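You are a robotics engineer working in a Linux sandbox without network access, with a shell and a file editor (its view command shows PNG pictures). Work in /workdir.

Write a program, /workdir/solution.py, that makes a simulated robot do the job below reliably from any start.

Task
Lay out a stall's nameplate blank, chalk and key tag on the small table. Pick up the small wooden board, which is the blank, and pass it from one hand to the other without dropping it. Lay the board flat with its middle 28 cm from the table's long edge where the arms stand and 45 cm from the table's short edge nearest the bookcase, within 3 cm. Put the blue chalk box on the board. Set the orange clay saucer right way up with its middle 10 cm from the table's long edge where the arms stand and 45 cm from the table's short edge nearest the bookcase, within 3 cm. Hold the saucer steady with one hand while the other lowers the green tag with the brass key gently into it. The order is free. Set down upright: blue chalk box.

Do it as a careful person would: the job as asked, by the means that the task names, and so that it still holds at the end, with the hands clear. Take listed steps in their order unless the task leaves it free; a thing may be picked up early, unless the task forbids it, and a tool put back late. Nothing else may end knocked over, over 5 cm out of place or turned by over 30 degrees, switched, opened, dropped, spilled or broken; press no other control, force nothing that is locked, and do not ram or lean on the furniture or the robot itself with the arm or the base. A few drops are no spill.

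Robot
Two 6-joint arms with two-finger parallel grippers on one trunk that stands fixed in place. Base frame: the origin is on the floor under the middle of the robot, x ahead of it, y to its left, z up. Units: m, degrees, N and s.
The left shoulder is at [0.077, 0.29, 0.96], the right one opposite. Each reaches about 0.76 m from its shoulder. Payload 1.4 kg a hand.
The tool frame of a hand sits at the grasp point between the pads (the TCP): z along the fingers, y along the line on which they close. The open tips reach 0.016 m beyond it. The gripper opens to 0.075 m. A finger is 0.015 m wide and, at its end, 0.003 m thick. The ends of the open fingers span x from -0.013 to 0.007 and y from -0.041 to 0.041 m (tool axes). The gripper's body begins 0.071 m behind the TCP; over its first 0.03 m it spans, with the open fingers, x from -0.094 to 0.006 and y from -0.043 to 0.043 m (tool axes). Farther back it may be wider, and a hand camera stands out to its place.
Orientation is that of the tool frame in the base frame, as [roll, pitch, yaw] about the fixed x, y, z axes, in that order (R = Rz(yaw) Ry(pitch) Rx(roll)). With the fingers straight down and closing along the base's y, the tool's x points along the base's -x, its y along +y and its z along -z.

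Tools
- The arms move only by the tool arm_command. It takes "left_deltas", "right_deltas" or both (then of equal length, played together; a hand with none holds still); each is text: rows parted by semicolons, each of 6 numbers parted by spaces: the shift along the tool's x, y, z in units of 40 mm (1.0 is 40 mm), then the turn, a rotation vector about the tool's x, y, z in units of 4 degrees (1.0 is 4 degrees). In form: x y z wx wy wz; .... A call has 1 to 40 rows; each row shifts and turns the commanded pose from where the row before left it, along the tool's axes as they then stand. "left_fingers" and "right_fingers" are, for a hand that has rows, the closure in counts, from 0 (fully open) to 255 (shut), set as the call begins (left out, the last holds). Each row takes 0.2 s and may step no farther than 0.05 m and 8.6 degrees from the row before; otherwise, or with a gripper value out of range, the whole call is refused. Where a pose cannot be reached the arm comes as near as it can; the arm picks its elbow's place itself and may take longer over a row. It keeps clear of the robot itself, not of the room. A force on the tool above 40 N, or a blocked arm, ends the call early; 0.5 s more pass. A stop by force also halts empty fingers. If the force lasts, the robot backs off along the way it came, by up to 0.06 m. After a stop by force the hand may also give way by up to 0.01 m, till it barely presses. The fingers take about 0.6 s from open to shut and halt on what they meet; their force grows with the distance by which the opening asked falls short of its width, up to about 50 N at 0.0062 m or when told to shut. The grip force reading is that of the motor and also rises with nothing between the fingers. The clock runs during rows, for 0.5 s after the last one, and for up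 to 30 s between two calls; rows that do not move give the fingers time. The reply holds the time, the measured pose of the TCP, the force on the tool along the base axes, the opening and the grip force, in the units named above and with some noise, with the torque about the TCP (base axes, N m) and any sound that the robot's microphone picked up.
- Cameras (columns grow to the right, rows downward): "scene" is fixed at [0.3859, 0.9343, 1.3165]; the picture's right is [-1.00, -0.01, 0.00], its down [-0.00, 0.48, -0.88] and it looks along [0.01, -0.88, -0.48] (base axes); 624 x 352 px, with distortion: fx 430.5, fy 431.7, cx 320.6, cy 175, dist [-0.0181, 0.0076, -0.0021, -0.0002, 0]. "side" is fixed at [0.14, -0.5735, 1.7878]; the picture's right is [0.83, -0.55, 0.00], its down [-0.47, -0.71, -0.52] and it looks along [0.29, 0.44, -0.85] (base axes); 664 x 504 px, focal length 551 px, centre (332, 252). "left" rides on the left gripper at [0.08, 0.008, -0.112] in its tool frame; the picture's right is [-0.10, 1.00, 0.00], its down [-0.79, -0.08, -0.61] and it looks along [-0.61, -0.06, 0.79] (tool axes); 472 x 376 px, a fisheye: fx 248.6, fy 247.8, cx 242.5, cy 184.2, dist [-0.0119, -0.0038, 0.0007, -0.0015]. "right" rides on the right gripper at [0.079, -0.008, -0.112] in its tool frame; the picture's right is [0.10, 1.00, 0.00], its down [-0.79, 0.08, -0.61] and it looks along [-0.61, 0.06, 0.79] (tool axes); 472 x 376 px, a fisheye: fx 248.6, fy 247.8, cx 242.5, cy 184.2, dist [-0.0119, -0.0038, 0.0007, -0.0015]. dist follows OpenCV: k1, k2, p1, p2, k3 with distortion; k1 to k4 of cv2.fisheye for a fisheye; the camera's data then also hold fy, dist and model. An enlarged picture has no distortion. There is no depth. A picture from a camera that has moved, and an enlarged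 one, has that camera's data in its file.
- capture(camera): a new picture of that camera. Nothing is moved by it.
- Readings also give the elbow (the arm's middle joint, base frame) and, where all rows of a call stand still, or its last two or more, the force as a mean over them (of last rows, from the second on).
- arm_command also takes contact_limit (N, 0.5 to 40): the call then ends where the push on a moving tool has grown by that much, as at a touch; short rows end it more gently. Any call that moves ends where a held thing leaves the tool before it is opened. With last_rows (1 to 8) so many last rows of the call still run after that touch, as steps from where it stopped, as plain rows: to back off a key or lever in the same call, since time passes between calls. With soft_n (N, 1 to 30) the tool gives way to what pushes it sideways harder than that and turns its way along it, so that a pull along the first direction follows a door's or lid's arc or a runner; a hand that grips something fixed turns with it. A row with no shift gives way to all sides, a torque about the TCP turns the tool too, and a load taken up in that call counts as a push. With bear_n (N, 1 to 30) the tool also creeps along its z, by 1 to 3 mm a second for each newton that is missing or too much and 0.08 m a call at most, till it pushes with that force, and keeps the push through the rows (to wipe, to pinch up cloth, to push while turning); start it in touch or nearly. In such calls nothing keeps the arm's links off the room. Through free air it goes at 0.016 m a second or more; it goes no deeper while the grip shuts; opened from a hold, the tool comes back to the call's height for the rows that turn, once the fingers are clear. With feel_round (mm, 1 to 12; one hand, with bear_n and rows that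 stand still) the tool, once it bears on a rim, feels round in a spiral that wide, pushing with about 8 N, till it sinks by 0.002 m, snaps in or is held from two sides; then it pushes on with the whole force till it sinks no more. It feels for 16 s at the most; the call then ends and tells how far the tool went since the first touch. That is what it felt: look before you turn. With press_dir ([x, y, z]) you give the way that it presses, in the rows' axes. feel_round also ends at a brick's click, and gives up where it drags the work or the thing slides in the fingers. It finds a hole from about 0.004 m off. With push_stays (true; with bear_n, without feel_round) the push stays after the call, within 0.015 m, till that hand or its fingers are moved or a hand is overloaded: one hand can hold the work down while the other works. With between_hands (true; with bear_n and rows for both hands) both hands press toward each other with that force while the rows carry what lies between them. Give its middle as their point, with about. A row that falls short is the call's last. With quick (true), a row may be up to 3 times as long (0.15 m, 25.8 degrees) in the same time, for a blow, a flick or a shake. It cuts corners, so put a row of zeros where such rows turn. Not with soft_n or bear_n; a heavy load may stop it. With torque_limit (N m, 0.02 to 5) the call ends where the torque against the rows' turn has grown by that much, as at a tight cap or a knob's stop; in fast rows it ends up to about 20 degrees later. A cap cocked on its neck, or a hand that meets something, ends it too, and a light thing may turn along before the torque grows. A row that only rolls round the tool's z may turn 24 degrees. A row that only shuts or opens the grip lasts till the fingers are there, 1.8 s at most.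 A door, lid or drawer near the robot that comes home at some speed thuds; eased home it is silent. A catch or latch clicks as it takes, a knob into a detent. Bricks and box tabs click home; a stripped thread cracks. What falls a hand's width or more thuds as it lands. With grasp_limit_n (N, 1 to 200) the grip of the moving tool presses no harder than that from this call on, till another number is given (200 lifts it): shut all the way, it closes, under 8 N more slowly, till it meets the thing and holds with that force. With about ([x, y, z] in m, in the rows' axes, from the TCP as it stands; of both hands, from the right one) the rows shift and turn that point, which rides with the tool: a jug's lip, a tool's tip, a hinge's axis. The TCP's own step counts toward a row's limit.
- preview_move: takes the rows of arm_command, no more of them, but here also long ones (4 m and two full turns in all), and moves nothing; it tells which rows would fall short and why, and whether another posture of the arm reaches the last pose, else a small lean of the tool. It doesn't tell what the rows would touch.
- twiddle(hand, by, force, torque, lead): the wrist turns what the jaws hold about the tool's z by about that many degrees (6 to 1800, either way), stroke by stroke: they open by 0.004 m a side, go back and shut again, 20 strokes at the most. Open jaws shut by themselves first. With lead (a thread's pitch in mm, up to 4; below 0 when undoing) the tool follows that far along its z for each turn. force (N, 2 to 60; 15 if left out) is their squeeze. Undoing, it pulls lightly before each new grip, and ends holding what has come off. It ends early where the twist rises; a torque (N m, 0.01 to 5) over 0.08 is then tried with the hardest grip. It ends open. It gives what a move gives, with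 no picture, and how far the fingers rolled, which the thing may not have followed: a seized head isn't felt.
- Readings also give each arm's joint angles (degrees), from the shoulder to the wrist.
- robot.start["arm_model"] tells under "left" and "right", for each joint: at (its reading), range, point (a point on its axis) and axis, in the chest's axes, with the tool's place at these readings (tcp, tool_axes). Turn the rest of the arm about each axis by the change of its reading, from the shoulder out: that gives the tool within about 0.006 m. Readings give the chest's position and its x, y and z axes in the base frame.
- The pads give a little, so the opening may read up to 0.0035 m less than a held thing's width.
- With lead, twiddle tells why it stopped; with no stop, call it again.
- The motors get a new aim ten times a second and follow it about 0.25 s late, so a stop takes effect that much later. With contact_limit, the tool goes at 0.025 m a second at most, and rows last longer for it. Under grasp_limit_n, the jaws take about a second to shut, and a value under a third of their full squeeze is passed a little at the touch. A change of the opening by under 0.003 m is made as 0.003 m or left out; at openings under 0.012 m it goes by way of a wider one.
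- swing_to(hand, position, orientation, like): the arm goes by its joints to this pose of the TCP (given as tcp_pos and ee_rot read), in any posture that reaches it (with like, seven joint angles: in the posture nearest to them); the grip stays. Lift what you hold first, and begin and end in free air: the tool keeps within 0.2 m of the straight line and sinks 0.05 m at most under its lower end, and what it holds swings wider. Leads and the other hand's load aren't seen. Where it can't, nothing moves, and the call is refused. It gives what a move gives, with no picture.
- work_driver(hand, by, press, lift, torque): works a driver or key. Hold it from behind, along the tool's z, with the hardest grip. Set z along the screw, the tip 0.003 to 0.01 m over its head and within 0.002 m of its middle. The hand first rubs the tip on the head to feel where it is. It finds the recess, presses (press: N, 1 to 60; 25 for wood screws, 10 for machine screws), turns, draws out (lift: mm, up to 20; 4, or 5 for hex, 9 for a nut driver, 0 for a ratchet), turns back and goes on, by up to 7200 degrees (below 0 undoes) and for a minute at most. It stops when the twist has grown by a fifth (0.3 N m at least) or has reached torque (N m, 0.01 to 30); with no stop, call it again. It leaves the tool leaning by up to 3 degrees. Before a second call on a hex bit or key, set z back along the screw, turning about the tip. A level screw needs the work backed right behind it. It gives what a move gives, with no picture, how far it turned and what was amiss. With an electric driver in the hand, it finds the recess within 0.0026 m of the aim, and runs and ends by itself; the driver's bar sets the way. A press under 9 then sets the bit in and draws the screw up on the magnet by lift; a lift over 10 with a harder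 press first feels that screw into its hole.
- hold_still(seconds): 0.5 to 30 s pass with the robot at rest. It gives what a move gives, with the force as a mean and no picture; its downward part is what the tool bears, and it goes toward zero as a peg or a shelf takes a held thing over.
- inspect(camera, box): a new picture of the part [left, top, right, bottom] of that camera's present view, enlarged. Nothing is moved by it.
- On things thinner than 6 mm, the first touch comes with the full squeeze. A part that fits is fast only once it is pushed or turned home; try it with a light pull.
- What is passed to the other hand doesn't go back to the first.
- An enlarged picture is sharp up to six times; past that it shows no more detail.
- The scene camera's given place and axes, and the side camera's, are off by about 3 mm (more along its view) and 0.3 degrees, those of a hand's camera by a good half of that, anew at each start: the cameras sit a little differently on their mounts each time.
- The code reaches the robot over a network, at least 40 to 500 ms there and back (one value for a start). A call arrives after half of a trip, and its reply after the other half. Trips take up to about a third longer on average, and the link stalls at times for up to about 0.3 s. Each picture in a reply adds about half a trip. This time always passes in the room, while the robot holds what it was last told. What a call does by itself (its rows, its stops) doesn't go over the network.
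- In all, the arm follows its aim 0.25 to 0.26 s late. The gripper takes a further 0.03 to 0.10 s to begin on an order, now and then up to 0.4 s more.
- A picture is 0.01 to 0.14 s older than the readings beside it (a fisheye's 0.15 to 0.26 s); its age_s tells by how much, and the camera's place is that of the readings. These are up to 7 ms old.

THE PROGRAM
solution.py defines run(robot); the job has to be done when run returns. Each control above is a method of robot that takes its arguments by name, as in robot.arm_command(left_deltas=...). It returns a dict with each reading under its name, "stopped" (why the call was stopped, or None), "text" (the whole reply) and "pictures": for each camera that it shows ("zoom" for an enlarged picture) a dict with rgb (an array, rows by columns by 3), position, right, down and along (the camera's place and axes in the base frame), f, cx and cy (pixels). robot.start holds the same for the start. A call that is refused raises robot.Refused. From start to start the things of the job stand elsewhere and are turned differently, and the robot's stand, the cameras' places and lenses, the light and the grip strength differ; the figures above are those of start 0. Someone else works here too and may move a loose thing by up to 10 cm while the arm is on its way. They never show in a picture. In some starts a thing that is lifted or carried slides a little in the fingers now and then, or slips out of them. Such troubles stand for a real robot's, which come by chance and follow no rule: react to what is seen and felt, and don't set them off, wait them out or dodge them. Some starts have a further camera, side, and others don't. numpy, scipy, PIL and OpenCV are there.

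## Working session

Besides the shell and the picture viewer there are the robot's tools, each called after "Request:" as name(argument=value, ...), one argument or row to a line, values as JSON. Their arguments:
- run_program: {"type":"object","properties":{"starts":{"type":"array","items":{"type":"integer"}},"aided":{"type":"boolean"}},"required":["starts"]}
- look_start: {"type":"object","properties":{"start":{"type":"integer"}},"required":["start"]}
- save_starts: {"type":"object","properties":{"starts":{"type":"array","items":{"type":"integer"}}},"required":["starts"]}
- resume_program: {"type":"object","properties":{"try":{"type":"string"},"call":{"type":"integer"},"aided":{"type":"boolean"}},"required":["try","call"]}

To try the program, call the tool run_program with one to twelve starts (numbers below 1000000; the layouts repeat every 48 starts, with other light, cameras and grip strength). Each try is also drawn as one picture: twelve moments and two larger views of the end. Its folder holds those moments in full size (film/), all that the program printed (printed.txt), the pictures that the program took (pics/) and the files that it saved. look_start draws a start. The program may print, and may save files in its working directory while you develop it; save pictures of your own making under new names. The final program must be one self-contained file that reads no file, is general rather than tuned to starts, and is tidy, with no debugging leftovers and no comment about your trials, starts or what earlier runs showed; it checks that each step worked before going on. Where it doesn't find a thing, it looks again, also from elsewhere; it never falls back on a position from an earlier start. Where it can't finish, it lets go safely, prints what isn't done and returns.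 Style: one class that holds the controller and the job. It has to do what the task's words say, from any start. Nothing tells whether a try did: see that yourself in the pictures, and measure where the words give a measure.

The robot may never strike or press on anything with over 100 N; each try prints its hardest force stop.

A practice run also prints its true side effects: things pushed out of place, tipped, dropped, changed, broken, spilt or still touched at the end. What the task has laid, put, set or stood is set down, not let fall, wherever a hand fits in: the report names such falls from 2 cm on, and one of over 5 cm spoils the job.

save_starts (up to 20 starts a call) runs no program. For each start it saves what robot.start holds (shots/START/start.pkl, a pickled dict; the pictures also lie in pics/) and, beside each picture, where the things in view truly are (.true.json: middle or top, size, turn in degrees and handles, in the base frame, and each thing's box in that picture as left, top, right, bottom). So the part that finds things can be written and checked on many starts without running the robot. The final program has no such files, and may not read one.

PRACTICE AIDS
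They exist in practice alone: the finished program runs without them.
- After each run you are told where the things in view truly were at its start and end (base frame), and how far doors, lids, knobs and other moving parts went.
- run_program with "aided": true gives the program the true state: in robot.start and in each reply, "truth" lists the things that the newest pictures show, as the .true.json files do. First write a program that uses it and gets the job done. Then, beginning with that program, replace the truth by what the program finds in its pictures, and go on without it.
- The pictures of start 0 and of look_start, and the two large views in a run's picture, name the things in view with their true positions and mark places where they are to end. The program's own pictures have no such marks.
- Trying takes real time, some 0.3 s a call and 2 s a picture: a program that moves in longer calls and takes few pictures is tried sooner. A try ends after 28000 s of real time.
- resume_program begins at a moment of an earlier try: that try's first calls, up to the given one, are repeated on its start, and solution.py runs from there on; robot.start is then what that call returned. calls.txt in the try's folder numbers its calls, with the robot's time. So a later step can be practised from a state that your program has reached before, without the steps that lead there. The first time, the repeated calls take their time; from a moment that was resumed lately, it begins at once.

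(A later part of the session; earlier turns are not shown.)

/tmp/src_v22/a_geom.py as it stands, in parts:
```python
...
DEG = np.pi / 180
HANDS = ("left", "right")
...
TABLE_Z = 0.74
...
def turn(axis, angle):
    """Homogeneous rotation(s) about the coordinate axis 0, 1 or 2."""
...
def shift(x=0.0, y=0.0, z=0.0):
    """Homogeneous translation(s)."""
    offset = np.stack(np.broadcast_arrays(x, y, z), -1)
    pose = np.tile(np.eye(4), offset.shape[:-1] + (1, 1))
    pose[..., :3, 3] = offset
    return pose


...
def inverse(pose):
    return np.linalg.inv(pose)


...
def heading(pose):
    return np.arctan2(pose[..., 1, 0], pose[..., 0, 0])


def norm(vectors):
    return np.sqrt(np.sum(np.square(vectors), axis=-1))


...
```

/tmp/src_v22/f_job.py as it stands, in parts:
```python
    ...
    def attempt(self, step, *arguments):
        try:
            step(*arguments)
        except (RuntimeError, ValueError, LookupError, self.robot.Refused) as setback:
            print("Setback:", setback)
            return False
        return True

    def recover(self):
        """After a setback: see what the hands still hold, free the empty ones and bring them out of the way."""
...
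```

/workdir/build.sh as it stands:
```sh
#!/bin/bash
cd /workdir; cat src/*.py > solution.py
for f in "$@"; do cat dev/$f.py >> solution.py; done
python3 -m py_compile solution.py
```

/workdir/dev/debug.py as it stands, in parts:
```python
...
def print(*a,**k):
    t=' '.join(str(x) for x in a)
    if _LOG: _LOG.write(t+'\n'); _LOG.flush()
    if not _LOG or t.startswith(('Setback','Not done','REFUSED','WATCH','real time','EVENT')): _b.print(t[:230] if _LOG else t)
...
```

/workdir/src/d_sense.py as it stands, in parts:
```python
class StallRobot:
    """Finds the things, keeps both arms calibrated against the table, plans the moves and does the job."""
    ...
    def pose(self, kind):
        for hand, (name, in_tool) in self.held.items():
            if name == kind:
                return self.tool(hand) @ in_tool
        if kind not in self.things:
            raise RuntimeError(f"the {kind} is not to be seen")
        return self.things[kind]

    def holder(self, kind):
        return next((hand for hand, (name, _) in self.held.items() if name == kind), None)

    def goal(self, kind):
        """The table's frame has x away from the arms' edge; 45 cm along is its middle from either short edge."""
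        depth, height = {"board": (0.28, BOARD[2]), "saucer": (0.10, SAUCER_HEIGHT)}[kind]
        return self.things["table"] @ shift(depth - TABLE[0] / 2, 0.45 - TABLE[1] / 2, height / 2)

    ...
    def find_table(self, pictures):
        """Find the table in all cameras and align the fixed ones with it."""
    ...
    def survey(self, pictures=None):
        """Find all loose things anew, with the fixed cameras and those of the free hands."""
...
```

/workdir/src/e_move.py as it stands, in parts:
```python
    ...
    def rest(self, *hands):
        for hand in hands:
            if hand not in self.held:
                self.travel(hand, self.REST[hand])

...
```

Request:
run_program(
  starts=[2067,2066,2072,2104,2064,2102,2025,2107],
  aided=true,
)

```text
start 2067: the program crashed; ended at 44 s after 31 calls; force stops 0; side effects: none; picture: runs/023_start2067/film.png
truly, at the start (base frame, m): small wooden board middle [0.509, -0.21, 0.84], turned -180.0 degrees; side table top top [0.52, -0.05, 0.74], turned 90.0 degrees; blue chalk box middle [0.334, -0.313, 0.758], turned 10.0 degrees; clay saucer middle [0.543, 0.151, 0.754], turned 16.0 degrees; green key fob middle [0.413, 0.153, 0.748], turned 127.0 degrees; key ring middle [0.436, 0.122, 0.743], turned to 1.9 degrees (shut -100.0, open 100.0); brass key middle [0.456, 0.118, 0.742], turned to 1.1 degrees (shut -125.0, open 45.0); mug middle [0.509, -0.228, 0.787], turned -90.0 degrees
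truly, at the end (base frame, m): small wooden board middle [0.509, -0.21, 0.84], turned -180.0 degrees; side table top top [0.52, -0.05, 0.74], turned 90.0 degrees; blue chalk box middle [0.334, -0.313, 0.758], turned 10.0 degrees; clay saucer middle [0.31, -0.055, 0.754], turned -40.0 degrees; green key fob middle [0.413, 0.153, 0.748], turned 127.0 degrees; key ring middle [0.436, 0.122, 0.743], turned to 1.9 degrees (shut -100.0, open 100.0); brass key middle [0.456, 0.118, 0.742], turned to 1.1 degrees (shut -125.0, open 45.0); mug middle [0.509, -0.228, 0.787], turned -90.0 degrees
truly, parts that move: key ring turns from -100 (shut) to 100 (open) degrees: 1.9 at the start, 1.9 to 1.9 on the way, 1.9 at the end; brass key turns from -125 (shut) to 45 (open) degrees: 1.1 at the start, 1.1 to 1.1 on the way, 1.1 at the end
real time 89 cpu 9
Traceback (most recent call last):
  File "solution.py", line 1722, in run
    try: _main(tap)
         ~~~~~^^^^^
  File "solution.py", line 1746, in _main
    if not s.attempt(s.place_tag): s.recover()
           ~~~~~~~~~^^^^^^^^^^^^^
  File "solution.py", line 1583, in attempt
    step(*arguments)
    ~~~~^^^^^^^^^^^^
  File "solution.py", line 1680, in g
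    o=f(s,*a,**k)
  File "solution.py", line 1528, in place_tag
    self.pick_up(plan[1], "tag", plan[2])
    ~~~~~~~~~~~~^^^^^^^^^^^^^^^^^^^^^^^^^
  File "solution.py", line 1148, in pick_up
    self.close_on(hand, kind, grip, self.SQUEEZE[kind])
    ~~~~~~~~~~~~~^^^^^^^^^^^^^^^^^^^^^^^^^^^^^^^^^^^^^^
  File "solution.py", line 1680, in g
    o=f(s,*a,**k)
  File "solution.py", line 1136, in close_on
    seen = self.look(hand, kind) or self.filled(kind, self.pose(kind), [self.latest]) > 0.85
           ~~~~~~~~~^^^^^^^^^^^^
  File "solution.py", line 1678, in g
    if name in('look','survey') and _LOG: _STATES.append((name,s.robot.n,[x for x in a if isinstance(x,str)],_pickle.dumps({q:v for q,v in s.__dict__.items() if q not in('robot','latest','reading')}),{q:v for q,v in s.reading.items() if q!='pictures'}))
                                                                                                             ~~~~~~~~~~~~~^^^^^^^^^^^^^^^^^^^^^^^^^^^^^^^^^^^^^^^^^^^^^^^^^^^^^^^^^^^^^^^^^^^^^^^^^^^^^
AttributeError: Can't get local object '_main.<locals>.sl'

start 2066: the program crashed; ended at 96 s after 55 calls; force stops 0; side effects: none; picture: runs/023_start2066/film.png
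truly, at the start (base frame, m): small wooden board middle [0.574, -0.11, 0.84], turned -180.0 degrees; side table top top [0.57, 0.05, 0.74], turned 90.0 degrees; blue chalk box middle [0.349, 0.019, 0.758], turned -142.0 degrees; clay saucer middle [0.705, 0.28, 0.754], turned 79.0 degrees; green key fob middle [0.415, 0.313, 0.748], turned -98.0 degrees; key ring middle [0.42, 0.351, 0.743], turned to 1.9 degrees (shut -100.0, open 100.0); brass key middle [0.408, 0.368, 0.742], turned to 1.1 degrees (shut -125.0, open 45.0)
truly, at the end (base frame, m): small wooden board middle [0.574, -0.11, 0.84], turned -180.0 degrees; side table top top [0.57, 0.05, 0.74], turned 90.0 degrees; blue chalk box middle [0.339, -0.32, 0.758], turned -180.0 degrees; clay saucer middle [0.359, 0.047, 0.754], turned -40.0 degrees; green key fob middle [0.415, 0.313, 0.748], turned -98.0 degrees; key ring middle [0.42, 0.351, 0.743], turned to 1.9 degrees (shut -100.0, open 100.0); brass key middle [0.408, 0.368, 0.742], turned to 1.1 degrees (shut -125.0, open 45.0); mug middle [0.574, -0.128, 0.787], turned -90.0 degrees
truly, parts that move: key ring turns from -100 (shut) to 100 (open) degrees: 1.9 at the start, 1.9 to 1.9 on the way, 1.9 at the end; brass key turns from -125 (shut) to 45 (open) degrees: 1.1 at the start, 1.1 to 1.1 on the way, 1.1 at the end
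real time 187 cpu 14
Traceback (most recent call last):
  File "solution.py", line 1722, in run
    try: _main(tap)
         ~~~~~^^^^^
  File "solution.py", line 1746, in _main
    if not s.attempt(s.place_tag): s.recover()
           ~~~~~~~~~^^^^^^^^^^^^^
  File "solution.py", line 1583, in attempt
    step(*arguments)
    ~~~~^^^^^^^^^^^^
  File "solution.py", line 1680, in g
    o=f(s,*a,**k)
  File "solution.py", line 1528, in place_tag
    self.pick_up(plan[1], "tag", plan[2])
    ~~~~~~~~~~~~^^^^^^^^^^^^^^^^^^^^^^^^^
  File "solution.py", line 1148, in pick_up
    self.close_on(hand, kind, grip, self.SQUEEZE[kind])
    ~~~~~~~~~~~~~^^^^^^^^^^^^^^^^^^^^^^^^^^^^^^^^^^^^^^
  File "solution.py", line 1680, in g
    o=f(s,*a,**k)
  File "solution.py", line 1136, in close_on
    seen = self.look(hand, kind) or self.filled(kind, self.pose(kind), [self.latest]) > 0.85
           ~~~~~~~~~^^^^^^^^^^^^
  File "solution.py", line 1678, in g
    if name in('look','survey') and _LOG: _STATES.append((name,s.robot.n,[x for x in a if isinstance(x,str)],_pickle.dumps({q:v for q,v in s.__dict__.items() if q not in('robot','latest','reading')}),{q:v for q,v in s.reading.items() if q!='pictures'}))
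                                                                                                             ~~~~~~~~~~~~~^^^^^^^^^^^^^^^^^^^^^^^^^^^^^^^^^^^^^^^^^^^^^^^^^^^^^^^^^^^^^^^^^^^^^^^^^^^^^
AttributeError: Can't get local object '_main.<locals>.sl'

start 2072: the program crashed; ended at 85 s after 52 calls; force stops 0; side effects: none; picture: runs/023_start2072/film.png
truly, at the start (base frame, m): small wooden board middle [0.542, -0.11, 0.84], turned -180.0 degrees; side table top top [0.52, 0.05, 0.74], turned 90.0 degrees; blue chalk box middle [0.314, 0.009, 0.758], turned 151.0 degrees; clay saucer middle [0.621, 0.233, 0.754], turned 80.0 degrees; green key fob middle [0.408, 0.243, 0.748], turned 143.0 degrees; key ring middle [0.438, 0.22, 0.743], turned to 1.9 degrees (shut -100.0, open 100.0); brass key middle [0.459, 0.222, 0.742], turned to 1.1 degrees (shut -125.0, open 45.0); mug middle [0.542, -0.128, 0.787], turned -90.0 degrees
truly, at the end (base frame, m): small wooden board middle [0.542, -0.11, 0.84], turned -180.0 degrees; side table top top [0.52, 0.05, 0.74], turned 90.0 degrees; blue chalk box middle [0.29, 0.426, 0.758], turned -89.0 degrees; clay saucer middle [0.31, 0.046, 0.754], turned -10.0 degrees; green key fob middle [0.408, 0.243, 0.748], turned 143.0 degrees; key ring middle [0.438, 0.22, 0.743], turned to 1.9 degrees (shut -100.0, open 100.0); brass key middle [0.459, 0.222, 0.742], turned to 1.1 degrees (shut -125.0, open 45.0); mug middle [0.542, -0.128, 0.787], turned -90.0 degrees
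truly, parts that move: key ring turns from -100 (shut) to 100 (open) degrees: 1.9 at the start, 1.9 to 1.9 on the way, 1.9 at the end; brass key turns from -125 (shut) to 45 (open) degrees: 1.1 at the start, 1.1 to 1.1 on the way, 1.1 at the end
real time 170 cpu 14
Traceback (most recent call last):
  File "solution.py", line 1722, in run
    try: _main(tap)
         ~~~~~^^^^^
  File "solution.py", line 1746, in _main
    if not s.attempt(s.place_tag): s.recover()
           ~~~~~~~~~^^^^^^^^^^^^^
  File "solution.py", line 1583, in attempt
    step(*arguments)
    ~~~~^^^^^^^^^^^^
  File "solution.py", line 1680, in g
    o=f(s,*a,**k)
  File "solution.py", line 1528, in place_tag
    self.pick_up(plan[1], "tag", plan[2])
    ~~~~~~~~~~~~^^^^^^^^^^^^^^^^^^^^^^^^^
  File "solution.py", line 1148, in pick_up
    self.close_on(hand, kind, grip, self.SQUEEZE[kind])
    ~~~~~~~~~~~~~^^^^^^^^^^^^^^^^^^^^^^^^^^^^^^^^^^^^^^
  File "solution.py", line 1680, in g
    o=f(s,*a,**k)
  File "solution.py", line 1136, in close_on
    seen = self.look(hand, kind) or self.filled(kind, self.pose(kind), [self.latest]) > 0.85
           ~~~~~~~~~^^^^^^^^^^^^
  File "solution.py", line 1678, in g
    if name in('look','survey') and _LOG: _STATES.append((name,s.robot.n,[x for x in a if isinstance(x,str)],_pickle.dumps({q:v for q,v in s.__dict__.items() if q not in('robot','latest','reading')}),{q:v for q,v in s.reading.items() if q!='pictures'}))
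                                                                                                             ~~~~~~~~~~~~~^^^^^^^^^^^^^^^^^^^^^^^^^^^^^^^^^^^^^^^^^^^^^^^^^^^^^^^^^^^^^^^^^^^^^^^^^^^^^
AttributeError: Can't get local object '_main.<locals>.sl'

start 2104: the program crashed; ended at 49 s after 32 calls; force stops 0; side effects: none; picture: runs/023_start2104/film.png
truly, at the start (base frame, m): small wooden board middle [0.62, -0.21, 0.84], turned -180.0 degrees; side table top top [0.57, -0.05, 0.74], turned 90.0 degrees; blue chalk box middle [0.381, -0.293, 0.758], turned 124.0 degrees; clay saucer middle [0.724, -0.002, 0.754], turned -88.0 degrees; green key fob middle [0.442, 0.185, 0.748], turned -89.0 degrees; key ring middle [0.441, 0.223, 0.743], turned to 1.9 degrees (shut -100.0, open 100.0); brass key middle [0.427, 0.238, 0.742], turned to 1.1 degrees (shut -125.0, open 45.0); mug middle [0.62, -0.228, 0.787], turned -90.0 degrees
truly, at the end (base frame, m): small wooden board middle [0.62, -0.21, 0.84], turned -180.0 degrees; side table top top [0.57, -0.05, 0.74], turned 90.0 degrees; blue chalk box middle [0.381, -0.293, 0.758], turned 124.0 degrees; clay saucer middle [0.796, -0.063, 0.754], turned -84.0 degrees; green key fob middle [0.442, 0.185, 0.748], turned -89.0 degrees; key ring middle [0.441, 0.223, 0.743], turned to 1.9 degrees (shut -100.0, open 100.0); brass key middle [0.427, 0.238, 0.742], turned to 1.1 degrees (shut -125.0, open 45.0); mug middle [0.62, -0.228, 0.787], turned -90.0 degrees
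truly, parts that move: key ring turns from -100 (shut) to 100 (open) degrees: 1.9 at the start, 1.9 to 1.9 on the way, 1.9 at the end; brass key turns from -125 (shut) to 45 (open) degrees: 1.1 at the start, 1.1 to 1.1 on the way, 1.1 at the end
Setback: the saucer is not where it was
Setback: found no way to move the saucer
Setback: found no way to move the saucer
real time 105 cpu 15
Traceback (most recent call last):
  File "solution.py", line 1722, in run
    try: _main(tap)
         ~~~~~^^^^^
  File "solution.py", line 1746, in _main
    if not s.attempt(s.place_tag): s.recover()
           ~~~~~~~~~^^^^^^^^^^^^^
  File "solution.py", line 1583, in attempt
    step(*arguments)
    ~~~~^^^^^^^^^^^^
  File "solution.py", line 1680, in g
    o=f(s,*a,**k)
  File "solution.py", line 1524, in place_tag
    plan = self.unhindered("tag", self.plan_tag, ())
  File "solution.py", line 1410, in unhindered
    if kind != "board" and self.put_aside(kind):
                           ~~~~~~~~~~~~~~^^^^^^
  File "solution.py", line 1680, in g
    o=f(s,*a,**k)
  File "solution.py", line 1392, in put_aside
    self.carry(kind, plan)
    ~~~~~~~~~~^^^^^^^^^^^^
  File "solution.py", line 1364, in carry
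    self.pick_up(hand, kind, grip)
    ~~~~~~~~~~~~^^^^^^^^^^^^^^^^^^
  File "solution.py", line 1148, in pick_up
    self.close_on(hand, kind, grip, self.SQUEEZE[kind])
    ~~~~~~~~~~~~~^^^^^^^^^^^^^^^^^^^^^^^^^^^^^^^^^^^^^^
  File "solution.py", line 1680, in g
    o=f(s,*a,**k)
  File "solution.py", line 1136, in close_on
    seen = self.look(hand, kind) or self.filled(kind, self.pose(kind), [self.latest]) > 0.85
           ~~~~~~~~~^^^^^^^^^^^^
  File "solution.py", line 1678, in g
    if name in('look','survey') and _LOG: _STATES.append((name,s.robot.n,[x for x in a if isinstance(x,str)],_pickle.dumps({q:v for q,v in s.__dict__.items() if q not in('robot','latest','reading')}),{q:v for q,v in s.reading.items() if q!='pictures'}))
                                                                                                             ~~~~~~~~~~~~~^^^^^^^^^^^^^^^^^^^^^^^^^^^^^^^^^^^^^^^^^^^^^^^^^^^^^^^^^^^^^^^^^^^^^^^^^^^^^
AttributeError: Can't get local object '_main.<locals>.sl'

start 2064: the program crashed; ended at 50 s after 31 calls; force stops 0; side effects: none; picture: runs/023_start2064/film.png
truly, at the start (base frame, m): small wooden board middle [0.462, -0.21, 0.84], turned -180.0 degrees; side table top top [0.57, -0.05, 0.74], turned 90.0 degrees; blue chalk box middle [0.307, -0.163, 0.758], turned 104.0 degrees; clay saucer middle [0.511, 0.23, 0.754], turned 79.0 degrees; green key fob middle [0.308, 0.136, 0.748], turned -175.0 degrees; key ring middle [0.346, 0.139, 0.743], turned to 1.9 degrees (shut -100.0, open 100.0); brass key middle [0.36, 0.154, 0.742], turned to 1.1 degrees (shut -125.0, open 45.0); mug middle [0.462, -0.228, 0.787], turned -90.0 degrees
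truly, at the end (base frame, m): small wooden board middle [0.462, -0.21, 0.84], turned -180.0 degrees; side table top top [0.57, -0.05, 0.74], turned 90.0 degrees; blue chalk box middle [0.307, -0.163, 0.758], turned 104.0 degrees; clay saucer middle [0.358, -0.053, 0.754], turned 32.0 degrees; green key fob middle [0.308, 0.136, 0.748], turned -175.0 degrees; key ring middle [0.346, 0.139, 0.743], turned to 1.9 degrees (shut -100.0, open 100.0); brass key middle [0.36, 0.154, 0.742], turned to 1.1 degrees (shut -125.0, open 45.0); mug middle [0.462, -0.228, 0.787], turned -90.0 degrees
truly, parts that move: key ring turns from -100 (shut) to 100 (open) degrees: 1.9 at the start, 1.9 to 1.9 on the way, 1.9 at the end; brass key turns from -125 (shut) to 45 (open) degrees: 1.1 at the start, 1.1 to 1.1 on the way, 1.1 at the end
real time 98 cpu 11
Traceback (most recent call last):
  File "solution.py", line 1722, in run
    try: _main(tap)
         ~~~~~^^^^^
  File "solution.py", line 1746, in _main
    if not s.attempt(s.place_tag): s.recover()
           ~~~~~~~~~^^^^^^^^^^^^^
  File "solution.py", line 1583, in attempt
    step(*arguments)
    ~~~~^^^^^^^^^^^^
  File "solution.py", line 1680, in g
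    o=f(s,*a,**k)
  File "solution.py", line 1528, in place_tag
    self.pick_up(plan[1], "tag", plan[2])
    ~~~~~~~~~~~~^^^^^^^^^^^^^^^^^^^^^^^^^
  File "solution.py", line 1148, in pick_up
    self.close_on(hand, kind, grip, self.SQUEEZE[kind])
    ~~~~~~~~~~~~~^^^^^^^^^^^^^^^^^^^^^^^^^^^^^^^^^^^^^^
  File "solution.py", line 1680, in g
    o=f(s,*a,**k)
  File "solution.py", line 1136, in close_on
    seen = self.look(hand, kind) or self.filled(kind, self.pose(kind), [self.latest]) > 0.85
           ~~~~~~~~~^^^^^^^^^^^^
  File "solution.py", line 1678, in g
    if name in('look','survey') and _LOG: _STATES.append((name,s.robot.n,[x for x in a if isinstance(x,str)],_pickle.dumps({q:v for q,v in s.__dict__.items() if q not in('robot','latest','reading')}),{q:v for q,v in s.reading.items() if q!='pictures'}))
                                                                                                             ~~~~~~~~~~~~~^^^^^^^^^^^^^^^^^^^^^^^^^^^^^^^^^^^^^^^^^^^^^^^^^^^^^^^^^^^^^^^^^^^^^^^^^^^^^
AttributeError: Can't get local object '_main.<locals>.sl'

start 2102: the program crashed; ended at 57 s after 32 calls; force stops 0; side effects: none; picture: runs/023_start2102/film.png
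truly, at the start (base frame, m): small wooden board middle [0.478, -0.16, 0.84], turned -180.0 degrees; side table top top [0.52, 0.0, 0.74], turned 90.0 degrees; blue chalk box middle [0.284, -0.157, 0.758], turned 88.0 degrees; clay saucer middle [0.445, 0.197, 0.754], turned 174.0 degrees; green key fob middle [0.292, 0.135, 0.748], turned -167.0 degrees; key ring middle [0.329, 0.144, 0.743], turned to 1.9 degrees (shut -100.0, open 100.0); brass key middle [0.341, 0.161, 0.742], turned to 1.1 degrees (shut -125.0, open 45.0); mug middle [0.478, -0.178, 0.787], turned -90.0 degrees
truly, at the end (base frame, m): small wooden board middle [0.478, -0.16, 0.84], turned -180.0 degrees; side table top top [0.52, 0.0, 0.74], turned 90.0 degrees; blue chalk box middle [0.284, -0.157, 0.758], turned 88.0 degrees; clay saucer middle [0.31, -0.004, 0.754], turned 146.0 degrees; green key fob middle [0.292, 0.135, 0.748], turned -167.0 degrees; key ring middle [0.329, 0.144, 0.743], turned to 1.9 degrees (shut -100.0, open 100.0); brass key middle [0.341, 0.161, 0.742], turned to 1.1 degrees (shut -125.0, open 45.0); mug middle [0.478, -0.178, 0.787], turned -90.0 degrees
truly, parts that move: key ring turns from -100 (shut) to 100 (open) degrees: 1.9 at the start, 1.9 to 1.9 on the way, 1.9 at the end; brass key turns from -125 (shut) to 45 (open) degrees: 1.1 at the start, 1.1 to 1.1 on the way, 1.1 at the end
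real time 105 cpu 11
Traceback (most recent call last):
  File "solution.py", line 1722, in run
    try: _main(tap)
         ~~~~~^^^^^
  File "solution.py", line 1746, in _main
    if not s.attempt(s.place_tag): s.recover()
           ~~~~~~~~~^^^^^^^^^^^^^
  File "solution.py", line 1583, in attempt
    step(*arguments)
    ~~~~^^^^^^^^^^^^
  File "solution.py", line 1680, in g
    o=f(s,*a,**k)
  File "solution.py", line 1528, in place_tag
    self.pick_up(plan[1], "tag", plan[2])
    ~~~~~~~~~~~~^^^^^^^^^^^^^^^^^^^^^^^^^
  File "solution.py", line 1148, in pick_up
    self.close_on(hand, kind, grip, self.SQUEEZE[kind])
    ~~~~~~~~~~~~~^^^^^^^^^^^^^^^^^^^^^^^^^^^^^^^^^^^^^^
  File "solution.py", line 1680, in g
    o=f(s,*a,**k)
  File "solution.py", line 1136, in close_on
    seen = self.look(hand, kind) or self.filled(kind, self.pose(kind), [self.latest]) > 0.85
           ~~~~~~~~~^^^^^^^^^^^^
  File "solution.py", line 1678, in g
    if name in('look','survey') and _LOG: _STATES.append((name,s.robot.n,[x for x in a if isinstance(x,str)],_pickle.dumps({q:v for q,v in s.__dict__.items() if q not in('robot','latest','reading')}),{q:v for q,v in s.reading.items() if q!='pictures'}))
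                                                                                                             ~~~~~~~~~~~~~^^^^^^^^^^^^^^^^^^^^^^^^^^^^^^^^^^^^^^^^^^^^^^^^^^^^^^^^^^^^^^^^^^^^^^^^^^^^^
AttributeError: Can't get local object '_main.<locals>.sl'

start 2025: the program crashed; ended at 64 s after 35 calls; force stops 0; side effects: none; picture: runs/023_start2025/film.png
truly, at the start (base frame, m): small wooden board middle [0.629, 0.332, 0.84], turned -135.0 degrees; side table top top [0.438, 0.368, 0.74], turned 135.0 degrees; blue chalk box middle [0.421, 0.137, 0.758], turned -54.0 degrees; clay saucer middle [0.525, 0.519, 0.754], turned 151.0 degrees; green key fob middle [0.232, 0.341, 0.748], turned 54.0 degrees; key ring middle [0.209, 0.31, 0.743], turned to 1.9 degrees (shut -100.0, open 100.0); brass key middle [0.211, 0.29, 0.742], turned to 1.1 degrees (shut -125.0, open 45.0); mug middle [0.641, 0.319, 0.787], turned -45.0 degrees
truly, at the end (base frame, m): small wooden board middle [0.629, 0.332, 0.84], turned -135.0 degrees; side table top top [0.438, 0.368, 0.74], turned 135.0 degrees; blue chalk box middle [0.421, 0.137, 0.758], turned -54.0 degrees; clay saucer middle [0.291, 0.217, 0.754], turned 46.0 degrees; green key fob middle [0.232, 0.341, 0.748], turned 54.0 degrees; key ring middle [0.209, 0.31, 0.743], turned to 1.9 degrees (shut -100.0, open 100.0); brass key middle [0.211, 0.29, 0.742], turned to 1.1 degrees (shut -125.0, open 45.0); mug middle [0.641, 0.319, 0.787], turned -45.0 degrees
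truly, parts that move: key ring turns from -100 (shut) to 100 (open) degrees: 1.9 at the start, 1.9 to 1.9 on the way, 1.9 at the end; brass key turns from -125 (shut) to 45 (open) degrees: 1.1 at the start, 1.1 to 1.1 on the way, 1.1 at the end
real time 113 cpu 8
Traceback (most recent call last):
  File "solution.py", line 1722, in run
    try: _main(tap)
         ~~~~~^^^^^
  File "solution.py", line 1746, in _main
    if not s.attempt(s.place_tag): s.recover()
           ~~~~~~~~~^^^^^^^^^^^^^
  File "solution.py", line 1583, in attempt
    step(*arguments)
    ~~~~^^^^^^^^^^^^
  File "solution.py", line 1680, in g
    o=f(s,*a,**k)
  File "solution.py", line 1528, in place_tag
    self.pick_up(plan[1], "tag", plan[2])
    ~~~~~~~~~~~~^^^^^^^^^^^^^^^^^^^^^^^^^
  File "solution.py", line 1148, in pick_up
    self.close_on(hand, kind, grip, self.SQUEEZE[kind])
    ~~~~~~~~~~~~~^^^^^^^^^^^^^^^^^^^^^^^^^^^^^^^^^^^^^^
  File "solution.py", line 1680, in g
    o=f(s,*a,**k)
  File "solution.py", line 1136, in close_on
    seen = self.look(hand, kind) or self.filled(kind, self.pose(kind), [self.latest]) > 0.85
           ~~~~~~~~~^^^^^^^^^^^^
  File "solution.py", line 1678, in g
    if name in('look','survey') and _LOG: _STATES.append((name,s.robot.n,[x for x in a if isinstance(x,str)],_pickle.dumps({q:v for q,v in s.__dict__.items() if q not in('robot','latest','reading')}),{q:v for q,v in s.reading.items() if q!='pictures'}))
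                                                                                                             ~~~~~~~~~~~~~^^^^^^^^^^^^^^^^^^^^^^^^^^^^^^^^^^^^^^^^^^^^^^^^^^^^^^^^^^^^^^^^^^^^^^^^^^^^^
AttributeError: Can't get local object '_main.<locals>.sl'

start 2107: the program crashed; ended at 63 s after 35 calls; force stops 0; side effects: none; picture: runs/023_start2107/film.png
truly, at the start (base frame, m): small wooden board middle [0.391, -0.16, 0.84], turned -180.0 degrees; side table top top [0.52, 0.0, 0.74], turned 90.0 degrees; blue chalk box middle [0.282, -0.208, 0.758], turned 171.0 degrees; clay saucer middle [0.457, 0.188, 0.754], turned -175.0 degrees; green key fob middle [0.305, 0.239, 0.748], turned -71.0 degrees; key ring middle [0.292, 0.275, 0.743], turned to 1.9 degrees (shut -100.0, open 100.0); brass key middle [0.274, 0.285, 0.742], turned to 1.1 degrees (shut -125.0, open 45.0); mug middle [0.391, -0.178, 0.787], turned -90.0 degrees
truly, at the end (base frame, m): small wooden board middle [0.391, -0.16, 0.84], turned -180.0 degrees; side table top top [0.52, 0.0, 0.74], turned 90.0 degrees; blue chalk box middle [0.282, -0.208, 0.758], turned 171.0 degrees; clay saucer middle [0.312, -0.007, 0.754], turned 140.0 degrees; green key fob middle [0.305, 0.239, 0.748], turned -71.0 degrees; key ring middle [0.292, 0.275, 0.743], turned to 1.9 degrees (shut -100.0, open 100.0); brass key middle [0.274, 0.285, 0.742], turned to 1.1 degrees (shut -125.0, open 45.0); mug middle [0.391, -0.178, 0.787], turned -90.0 degrees
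truly, parts that move: key ring turns from -100 (shut) to 100 (open) degrees: 1.9 at the start, 1.9 to 1.9 on the way, 1.9 at the end; brass key turns from -125 (shut) to 45 (open) degrees: 1.1 at the start, 1.1 to 1.1 on the way, 1.1 at the end
real time 117 cpu 9
Traceback (most recent call last):
  File "solution.py", line 1722, in run
    try: _main(tap)
         ~~~~~^^^^^
  File "solution.py", line 1746, in _main
    if not s.attempt(s.place_tag): s.recover()
           ~~~~~~~~~^^^^^^^^^^^^^
  File "solution.py", line 1583, in attempt
    step(*arguments)
    ~~~~^^^^^^^^^^^^
  File "solution.py", line 1680, in g
    o=f(s,*a,**k)
  File "solution.py", line 1528, in place_tag
    self.pick_up(plan[1], "tag", plan[2])
    ~~~~~~~~~~~~^^^^^^^^^^^^^^^^^^^^^^^^^
  File "solution.py", line 1148, in pick_up
    self.close_on(hand, kind, grip, self.SQUEEZE[kind])
    ~~~~~~~~~~~~~^^^^^^^^^^^^^^^^^^^^^^^^^^^^^^^^^^^^^^
  File "solution.py", line 1680, in g
    o=f(s,*a,**k)
  File "solution.py", line 1136, in close_on
    seen = self.look(hand, kind) or self.filled(kind, self.pose(kind), [self.latest]) > 0.85
           ~~~~~~~~~^^^^^^^^^^^^
  File "solution.py", line 1678, in g
    if name in('look','survey') and _LOG: _STATES.append((name,s.robot.n,[x for x in a if isinstance(x,str)],_pickle.dumps({q:v for q,v in s.__dict__.items() if q not in('robot','latest','reading')}),{q:v for q,v in s.reading.items() if q!='pictures'}))
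                                                                                                             ~~~~~~~~~~~~~^^^^^^^^^^^^^^^^^^^^^^^^^^^^^^^^^^^^^^^^^^^^^^^^^^^^^^^^^^^^^^^^^^^^^^^^^^^^^
AttributeError: Can't get local object '_main.<locals>.sl'
```

```bash
cd /workdir/runs; for d in 023*; do echo $d; grep -E "^(LOW|RES)" $d/log.txt | python3 -c "
import sys,re
for l in sys.stdin:
    if l[:3]=='LOW': print(re.sub(' +',' ',l[4:].strip()),end=' ')
    else: print('|',[(n.strip(),c[2],t) for n,c,t in eval(l[4:]) if n in(' fob',)])
"; done
```

```text
023_start2025
023_start2064
023_start2066
023_start2067
023_start2072
023_start2102
023_start2104
023_start2107
```

```bash
cd /workdir/dev; cat > lowtest.py <<'E'

_rec=[]; _slide=StallRobot.slide; _lower=StallRobot.lower
def _sl(s,hand,*a,**k):
    _slide(s,hand,*a,**k)
    if s.holder('tag')==hand: _rec.append(s.pose('tag'))
def _lo(s,hand,tools):
    ok=_lower(s,hand,tools)
    if s.holder('tag')==hand:
        A=inverse(shift(*s.pose('saucer')[:2,3],TABLE_Z+.012)@turn(2,heading(_rec[-1])))
        print('LOW',ok,(inverse(s.held[hand][1])[:2,2]*100).round(),' '.join('%s%.0f'%(((A@p)[:3,3]*1e3).round().astype(int),np.arcsin(p[2,0])/DEG) for p in _rec[-4:]))
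    return ok
StallRobot.slide=_sl; StallRobot.lower=_lo
def _work(s):
    tap=s.robot; s.find_table(tap.start['pictures']); s.survey(tap.start['pictures']); s.rest(*HANDS); s.survey()
    for _ in range(3):
        if norm((s.goal('saucer')-s.pose('saucer'))[:2,3])<.02: break
        if not s.attempt(s.place_saucer): s.recover()
        s.attempt(s.rest,*HANDS); s.survey()
    for i in range(5):
        if not s.attempt(s.place_tag): s.recover()
        s.attempt(s.rest,*HANDS); s.survey()
        T={t['name']:t for k,a,o in tap.log[-8:] for t in o.get('truth') or []}
        print('RES',[(n[-4:],T[n].get('centre'),T[n].get('tilt')) for n in('clay saucer','green key fob','key ring','brass key') if n in T])
        if _time.time()-tap.t0>900: break
StallRobot.work=_work
E
cd ..; ./build.sh debug lowtest; cd dev; export OMP_NUM_THREADS=1 OPENBLAS_NUM_THREADS=1; timeout 300 python3 mock.py "[3]" v 2>&1 | grep -E "LOW|RES|Error|Crash|Setb" | head -5 | cut -c1-200
```

```text
LOW True [28. -0.] [ 5 14  7]27 [-14   9   1]26 [-19  12   0]14 [-16  13  -5]0
RES []
Setback: the left hand did not get hold of the tag
RES []
Setback: the left hand did not get hold of the tag
```

Request:
run_program(
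  starts=[2067,2066,2072,2064,2102,2025,2107],
  aided=true,
)

```text
start 2067: the program ran to its end; ended at 444 s after 265 calls; force stops 0; side effects: none; picture: runs/024_start2067/film.png
truly, at the start (base frame, m): small wooden board middle [0.509, -0.21, 0.84], turned -180.0 degrees; side table top top [0.52, -0.05, 0.74], turned 90.0 degrees; blue chalk box middle [0.334, -0.313, 0.758], turned 10.0 degrees; clay saucer middle [0.543, 0.151, 0.754], turned 16.0 degrees; green key fob middle [0.413, 0.153, 0.748], turned 127.0 degrees; key ring middle [0.436, 0.122, 0.743], turned to 1.9 degrees (shut -100.0, open 100.0); brass key middle [0.456, 0.118, 0.742], turned to 1.1 degrees (shut -125.0, open 45.0); mug middle [0.509, -0.228, 0.787], turned -90.0 degrees
truly, at the end (base frame, m): small wooden board middle [0.509, -0.21, 0.84], turned -180.0 degrees; side table top top [0.52, -0.05, 0.74], turned 90.0 degrees; blue chalk box middle [0.334, -0.313, 0.758], turned 10.0 degrees; clay saucer middle [0.336, -0.068, 0.754], turned -98.0 degrees; green key fob middle [0.352, -0.067, 0.753], turned 60.0 degrees; mug middle [0.509, -0.228, 0.787], turned -90.0 degrees; key ring middle [0.333, -0.1, 0.748], turned to 2.0 degrees (shut -100.0, open 100.0); brass key middle [0.314, -0.092, 0.747], turned to -125.0 degrees (shut -125.0, open 45.0)
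truly, parts that move: key ring turns from -100 (shut) to 100 (open) degrees: 1.9 at the start, -100 to 2.4 on the way, 2 at the end; brass key turns from -125 (shut) to 45 (open) degrees: 1.1 at the start, -125 to 1.4 on the way, -125 at the end
Setback: the saucer is not where it was
real time 778 cpu 37

start 2066: the program ran to its end; ended at 409 s after 223 calls; force stops 0; side effects: none; picture: runs/024_start2066/film.png
truly, at the start (base frame, m): small wooden board middle [0.574, -0.11, 0.84], turned -180.0 degrees; side table top top [0.57, 0.05, 0.74], turned 90.0 degrees; blue chalk box middle [0.349, 0.019, 0.758], turned -142.0 degrees; clay saucer middle [0.705, 0.28, 0.754], turned 79.0 degrees; green key fob middle [0.415, 0.313, 0.748], turned -98.0 degrees; key ring middle [0.42, 0.351, 0.743], turned to 1.9 degrees (shut -100.0, open 100.0); brass key middle [0.408, 0.368, 0.742], turned to 1.1 degrees (shut -125.0, open 45.0)
truly, at the end (base frame, m): small wooden board middle [0.574, -0.11, 0.84], turned -180.0 degrees; side table top top [0.57, 0.05, 0.74], turned 90.0 degrees; blue chalk box middle [0.339, -0.32, 0.758], turned -180.0 degrees; clay saucer middle [0.382, 0.064, 0.754], turned -84.0 degrees; green key fob middle [0.395, 0.056, 0.753], turned 15.0 degrees; brass key middle [0.35, 0.065, 0.747], turned to -124.9 degrees (shut -125.0, open 45.0); key ring middle [0.358, 0.046, 0.748], turned to 2.0 degrees (shut -100.0, open 100.0)
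truly, parts that move: key ring turns from -100 (shut) to 100 (open) degrees: 1.9 at the start, -100 to 2.2 on the way, 2 at the end; brass key turns from -125 (shut) to 45 (open) degrees: 1.1 at the start, -125 to 1.4 on the way, -124.9 at the end
Setback: the left hand did not get to the tag
Setback: the left hand did not get to the tag
real time 732 cpu 40

start 2072: the program ran to its end; ended at 269 s after 181 calls; force stops 0; side effects: none; picture: runs/024_start2072/film.png
truly, at the start (base frame, m): small wooden board middle [0.542, -0.11, 0.84], turned -180.0 degrees; side table top top [0.52, 0.05, 0.74], turned 90.0 degrees; blue chalk box middle [0.314, 0.009, 0.758], turned 151.0 degrees; clay saucer middle [0.621, 0.233, 0.754], turned 80.0 degrees; green key fob middle [0.408, 0.243, 0.748], turned 143.0 degrees; key ring middle [0.438, 0.22, 0.743], turned to 1.9 degrees (shut -100.0, open 100.0); brass key middle [0.459, 0.222, 0.742], turned to 1.1 degrees (shut -125.0, open 45.0); mug middle [0.542, -0.128, 0.787], turned -90.0 degrees
truly, at the end (base frame, m): small wooden board middle [0.542, -0.11, 0.84], turned -180.0 degrees; side table top top [0.52, 0.05, 0.74], turned 90.0 degrees; blue chalk box middle [0.29, 0.425, 0.758], turned -90.0 degrees; clay saucer middle [0.328, 0.059, 0.754], turned -86.0 degrees; green key fob middle [0.343, 0.046, 0.753], turned -1.0 degrees; brass key middle [0.303, 0.067, 0.747], turned to -125.0 degrees (shut -125.0, open 45.0); key ring middle [0.305, 0.046, 0.748], turned to 2.0 degrees (shut -100.0, open 100.0); mug middle [0.542, -0.128, 0.787], turned -90.0 degrees
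truly, parts that move: key ring turns from -100 (shut) to 100 (open) degrees: 1.9 at the start, -100 to 2.4 on the way, 2 at the end; brass key turns from -125 (shut) to 45 (open) degrees: 1.1 at the start, -125 to 1.6 on the way, -125 at the end
Setback: the left hand did not get to the tag
Setback: the left hand did not get to the tag
Setback: the left hand did not get to the tag
Setback: the left hand did not get to the tag
real time 482 cpu 32

start 2064: the program ran to its end; ended at 174 s after 107 calls; force stops 0; side effects: none; picture: runs/024_start2064/film.png
truly, at the start (base frame, m): small wooden board middle [0.462, -0.21, 0.84], turned -180.0 degrees; side table top top [0.57, -0.05, 0.74], turned 90.0 degrees; blue chalk box middle [0.307, -0.163, 0.758], turned 104.0 degrees; clay saucer middle [0.511, 0.23, 0.754], turned 79.0 degrees; green key fob middle [0.308, 0.136, 0.748], turned -175.0 degrees; key ring middle [0.346, 0.139, 0.743], turned to 1.9 degrees (shut -100.0, open 100.0); brass key middle [0.36, 0.154, 0.742], turned to 1.1 degrees (shut -125.0, open 45.0); mug middle [0.462, -0.228, 0.787], turned -90.0 degrees
truly, at the end (base frame, m): small wooden board middle [0.462, -0.21, 0.84], turned -180.0 degrees; side table top top [0.57, -0.05, 0.74], turned 90.0 degrees; blue chalk box middle [0.306, -0.164, 0.758], turned 106.0 degrees; clay saucer middle [0.369, -0.099, 0.754], turned 9.0 degrees; green key fob middle [0.361, -0.06, 0.766], turned -178.0 degrees; mug middle [0.462, -0.228, 0.787], turned -90.0 degrees; brass key middle [0.396, -0.085, 0.753], turned to -72.2 degrees (shut -125.0, open 45.0); key ring middle [0.391, -0.065, 0.758], turned to 74.8 degrees (shut -100.0, open 100.0)
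truly, parts that move: key ring turns from -100 (shut) to 100 (open) degrees: 1.9 at the start, -100 to 75.6 on the way, 74.8 at the end; brass key turns from -125 (shut) to 45 (open) degrees: 1.1 at the start, -125 to 1.4 on the way, -72.2 at the end
Setback: the right hand did not get hold of the tag
Setback: the tag is not to be seen
Setback: the tag is not to be seen
Setback: the tag is not to be seen
real time 339 cpu 30

start 2102: the program ran to its end; ended at 359 s after 168 calls; force stops 0; side effects: none; picture: runs/024_start2102/film.png
truly, at the start (base frame, m): small wooden board middle [0.478, -0.16, 0.84], turned -180.0 degrees; side table top top [0.52, 0.0, 0.74], turned 90.0 degrees; blue chalk box middle [0.284, -0.157, 0.758], turned 88.0 degrees; clay saucer middle [0.445, 0.197, 0.754], turned 174.0 degrees; green key fob middle [0.292, 0.135, 0.748], turned -167.0 degrees; key ring middle [0.329, 0.144, 0.743], turned to 1.9 degrees (shut -100.0, open 100.0); brass key middle [0.341, 0.161, 0.742], turned to 1.1 degrees (shut -125.0, open 45.0); mug middle [0.478, -0.178, 0.787], turned -90.0 degrees
truly, at the end (base frame, m): small wooden board middle [0.478, -0.16, 0.84], turned -180.0 degrees; side table top top [0.52, 0.0, 0.74], turned 90.0 degrees; blue chalk box middle [0.284, -0.157, 0.758], turned 88.0 degrees; clay saucer middle [0.314, -0.007, 0.754], turned 140.0 degrees; green key fob middle [0.288, -0.367, 0.748], turned -96.0 degrees; key ring middle [0.292, -0.329, 0.743], turned to 1.9 degrees (shut -100.0, open 100.0); brass key middle [0.309, -0.317, 0.742], turned to -90.6 degrees (shut -125.0, open 45.0); mug middle [0.478, -0.178, 0.787], turned -90.0 degrees
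truly, parts that move: key ring turns from -100 (shut) to 100 (open) degrees: 1.9 at the start, -100 to 3.5 on the way, 1.9 at the end; brass key turns from -125 (shut) to 45 (open) degrees: 1.1 at the start, -125 to 2.1 on the way, -90.6 at the end
EVENT #100 {'right hand out of reach, approached as far as the arm can': 'row 30 (row 30: the arm would meet the other arm; short by 0.013 m and 5.0 degrees)'}
Setback: the right arm was stopped: too near the robot itself
EVENT #119 {'right hand out of reach, approached as far as the arm can': 'row 28 (row 28: the arm would meet the other arm; short by 0.018 m and 4.0 degrees)'}
Setback: the right arm was stopped: too near the robot itself
EVENT #140 {'right hand out of reach, approached as far as the arm can': 'row 32 (row 32: the arm would meet the other arm; short by 0.025 m and 4.0 degrees)'}
Setback: the right arm was stopped: too near the robot itself
real time 602 cpu 33

start 2025: the program ran to its end; ended at 260 s after 156 calls; force stops 0; side effects: none; picture: runs/024_start2025/film.png
truly, at the start (base frame, m): small wooden board middle [0.629, 0.332, 0.84], turned -135.0 degrees; side table top top [0.438, 0.368, 0.74], turned 135.0 degrees; blue chalk box middle [0.421, 0.137, 0.758], turned -54.0 degrees; clay saucer middle [0.525, 0.519, 0.754], turned 151.0 degrees; green key fob middle [0.232, 0.341, 0.748], turned 54.0 degrees; key ring middle [0.209, 0.31, 0.743], turned to 1.9 degrees (shut -100.0, open 100.0); brass key middle [0.211, 0.29, 0.742], turned to 1.1 degrees (shut -125.0, open 45.0); mug middle [0.641, 0.319, 0.787], turned -45.0 degrees
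truly, at the end (base frame, m): small wooden board middle [0.629, 0.332, 0.84], turned -135.0 degrees; side table top top [0.438, 0.368, 0.74], turned 135.0 degrees; blue chalk box middle [0.421, 0.137, 0.758], turned -54.0 degrees; clay saucer middle [0.3, 0.217, 0.754], turned 17.0 degrees; green key fob middle [0.315, 0.209, 0.753], turned 25.0 degrees; brass key middle [0.269, 0.21, 0.747], turned to -125.0 degrees (shut -125.0, open 45.0); key ring middle [0.28, 0.193, 0.748], turned to 2.0 degrees (shut -100.0, open 100.0); mug middle [0.641, 0.319, 0.787], turned -45.0 degrees
truly, parts that move: key ring turns from -100 (shut) to 100 (open) degrees: 1.9 at the start, -100 to 2 on the way, 2 at the end; brass key turns from -125 (shut) to 45 (open) degrees: 1.1 at the start, -125.1 to 2.6 on the way, -125 at the end
Setback: the left hand did not get to the tag
Setback: the left hand did not get to the tag
Setback: the left hand did not get to the tag
Setback: the left hand did not get to the tag
real time 438 cpu 21

start 2107: the program ran to its end; ended at 245 s after 134 calls; force stops 0; side effects: key fob is still touched; picture: runs/024_start2107/film.png
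truly, at the start (base frame, m): small wooden board middle [0.391, -0.16, 0.84], turned -180.0 degrees; side table top top [0.52, 0.0, 0.74], turned 90.0 degrees; blue chalk box middle [0.282, -0.208, 0.758], turned 171.0 degrees; clay saucer middle [0.457, 0.188, 0.754], turned -175.0 degrees; green key fob middle [0.305, 0.239, 0.748], turned -71.0 degrees; key ring middle [0.292, 0.275, 0.743], turned to 1.9 degrees (shut -100.0, open 100.0); brass key middle [0.274, 0.285, 0.742], turned to 1.1 degrees (shut -125.0, open 45.0); mug middle [0.391, -0.178, 0.787], turned -90.0 degrees
truly, at the end (base frame, m): small wooden board middle [0.391, -0.16, 0.84], turned -180.0 degrees; side table top top [0.52, 0.0, 0.74], turned 90.0 degrees; blue chalk box middle [0.282, -0.208, 0.758], turned 171.0 degrees; clay saucer middle [0.312, -0.005, 0.754], turned 139.0 degrees; green key fob middle [0.443, 0.374, 0.842], turned -134.0 degrees; key ring middle [0.461, 0.393, 0.826], turned to -83.6 degrees (shut -100.0, open 100.0); brass key middle [0.461, 0.393, 0.806], turned to -42.4 degrees (shut -125.0, open 45.0); mug middle [0.391, -0.178, 0.787], turned -90.0 degrees
truly, parts that move: key ring turns from -100 (shut) to 100 (open) degrees: 1.9 at the start, -100 to 2.4 on the way, -83.6 at the end; brass key turns from -125 (shut) to 45 (open) degrees: 1.1 at the start, -115.2 to 2 on the way, -42.4 at the end
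Setback: the saucer is not where it was
Setback: the saucer is not where it was
Setback: the saucer is not where it was
Setback: the saucer is not where it was
real time 428 cpu 20
```

```bash
cd /workdir/runs; cat > ../dev/lowres.sh <<'X'
cd /workdir/runs; for d in $1*; do echo $d; grep -E "^(LOW|RES)" $d/log.txt | python3 -c "
import sys,re
for l in sys.stdin:
    if l[:3]=='LOW': print(re.sub(' +',' ',l[4:].strip()).replace('[ ','['),end=' ')
    else: print('|',*[(c[2],t) for n,c,t in eval(l[4:]) if n in(' fob',)])
"; done
X
bash ../dev/lowres.sh 024
```

```text
024_start2025
True [40. -0.] [3 12 26]27 [-3 11 26]28 [-8 11 18]18 [-10 13 8]2 | (0.753, 0)
| (0.753, 0)
| (0.753, 0)
| (0.753, 0)
| (0.753, 0)
024_start2064
True [-51. -16.] [2 16 15]26 [-13 11 10]25 [-19 10 6]14 [-18 8 10]-1 | (0.753, 0)
| (0.766, 68)
| (0.766, 68)
| (0.766, 68)
| (0.766, 68)
024_start2066
True [27. 0.] [2 14 18]26 [-8 11 18]26 [-11 11 12]16 [-13 13 5]1 | (0.753, 0)
True [27. 0.] [2 13 16]26 [-8 11 16]27 [-10 12 10]16 [-11 12 3]2 | (0.753, 0)
True [27. 0.] [2 14 17]26 [-9 11 15]26 [-13 11 10]16 [-12 12 5]1 | (0.753, 0)
| (0.753, 0)
| (0.753, 0)
024_start2067
True [40. 0.] [3 15 17]26 [-9 10 11]26 [-16 11 7]15 [-16 11 2]1 | (0.753, 0)
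True [40. 0.] [3 15 17]26 [-11 9 12]25 [-16 11 7]15 [-15 11 2]1 | (0.753, 0)
True [40. 0.] [3 14 16]26 [-13 9 12]25 [-17 10 6]15 [-16 10 0]0 | (0.753, 0)
True [40. -0.] [3 14 16]26 [-10 9 11]25 [-16 10 6]15 [-15 10 0]0 | (0.753, 0)
True [40. 0.] [3 15 14]26 [-9 11 12]26 [-13 11 8]15 [-13 12 1]1 | (0.753, 0)
024_start2072
True [40. -0.] [2 14 14]26 [-11 7 10]25 [-17 9 5]15 [-15 9 0]1 | (0.753, 0)
| (0.753, 0)
| (0.753, 0)
| (0.753, 0)
| (0.753, 0)
024_start2102
True [-46. -26.] [2 16 15]26 [-13 11 11]25 [-17 9 7]15 [-18 8 10]-1 | (0.753, 0)
| (0.838, 11)
| (0.863, 24)
| (0.864, 18)
True [12. -4.] [-349 35 9]26 [-365 30 5]26 [-368 30 2]16 [-366 28 -4]1 | (0.748, 0)
024_start2107
| (0.844, 1)
True [-0. -0.] [369 177 9]26 [355 173 5]25 [350 173 0]15 [351 173 -5]0 | (0.748, 0)
| (0.842, 1)
| (0.842, 0)
| (0.842, 1)
```

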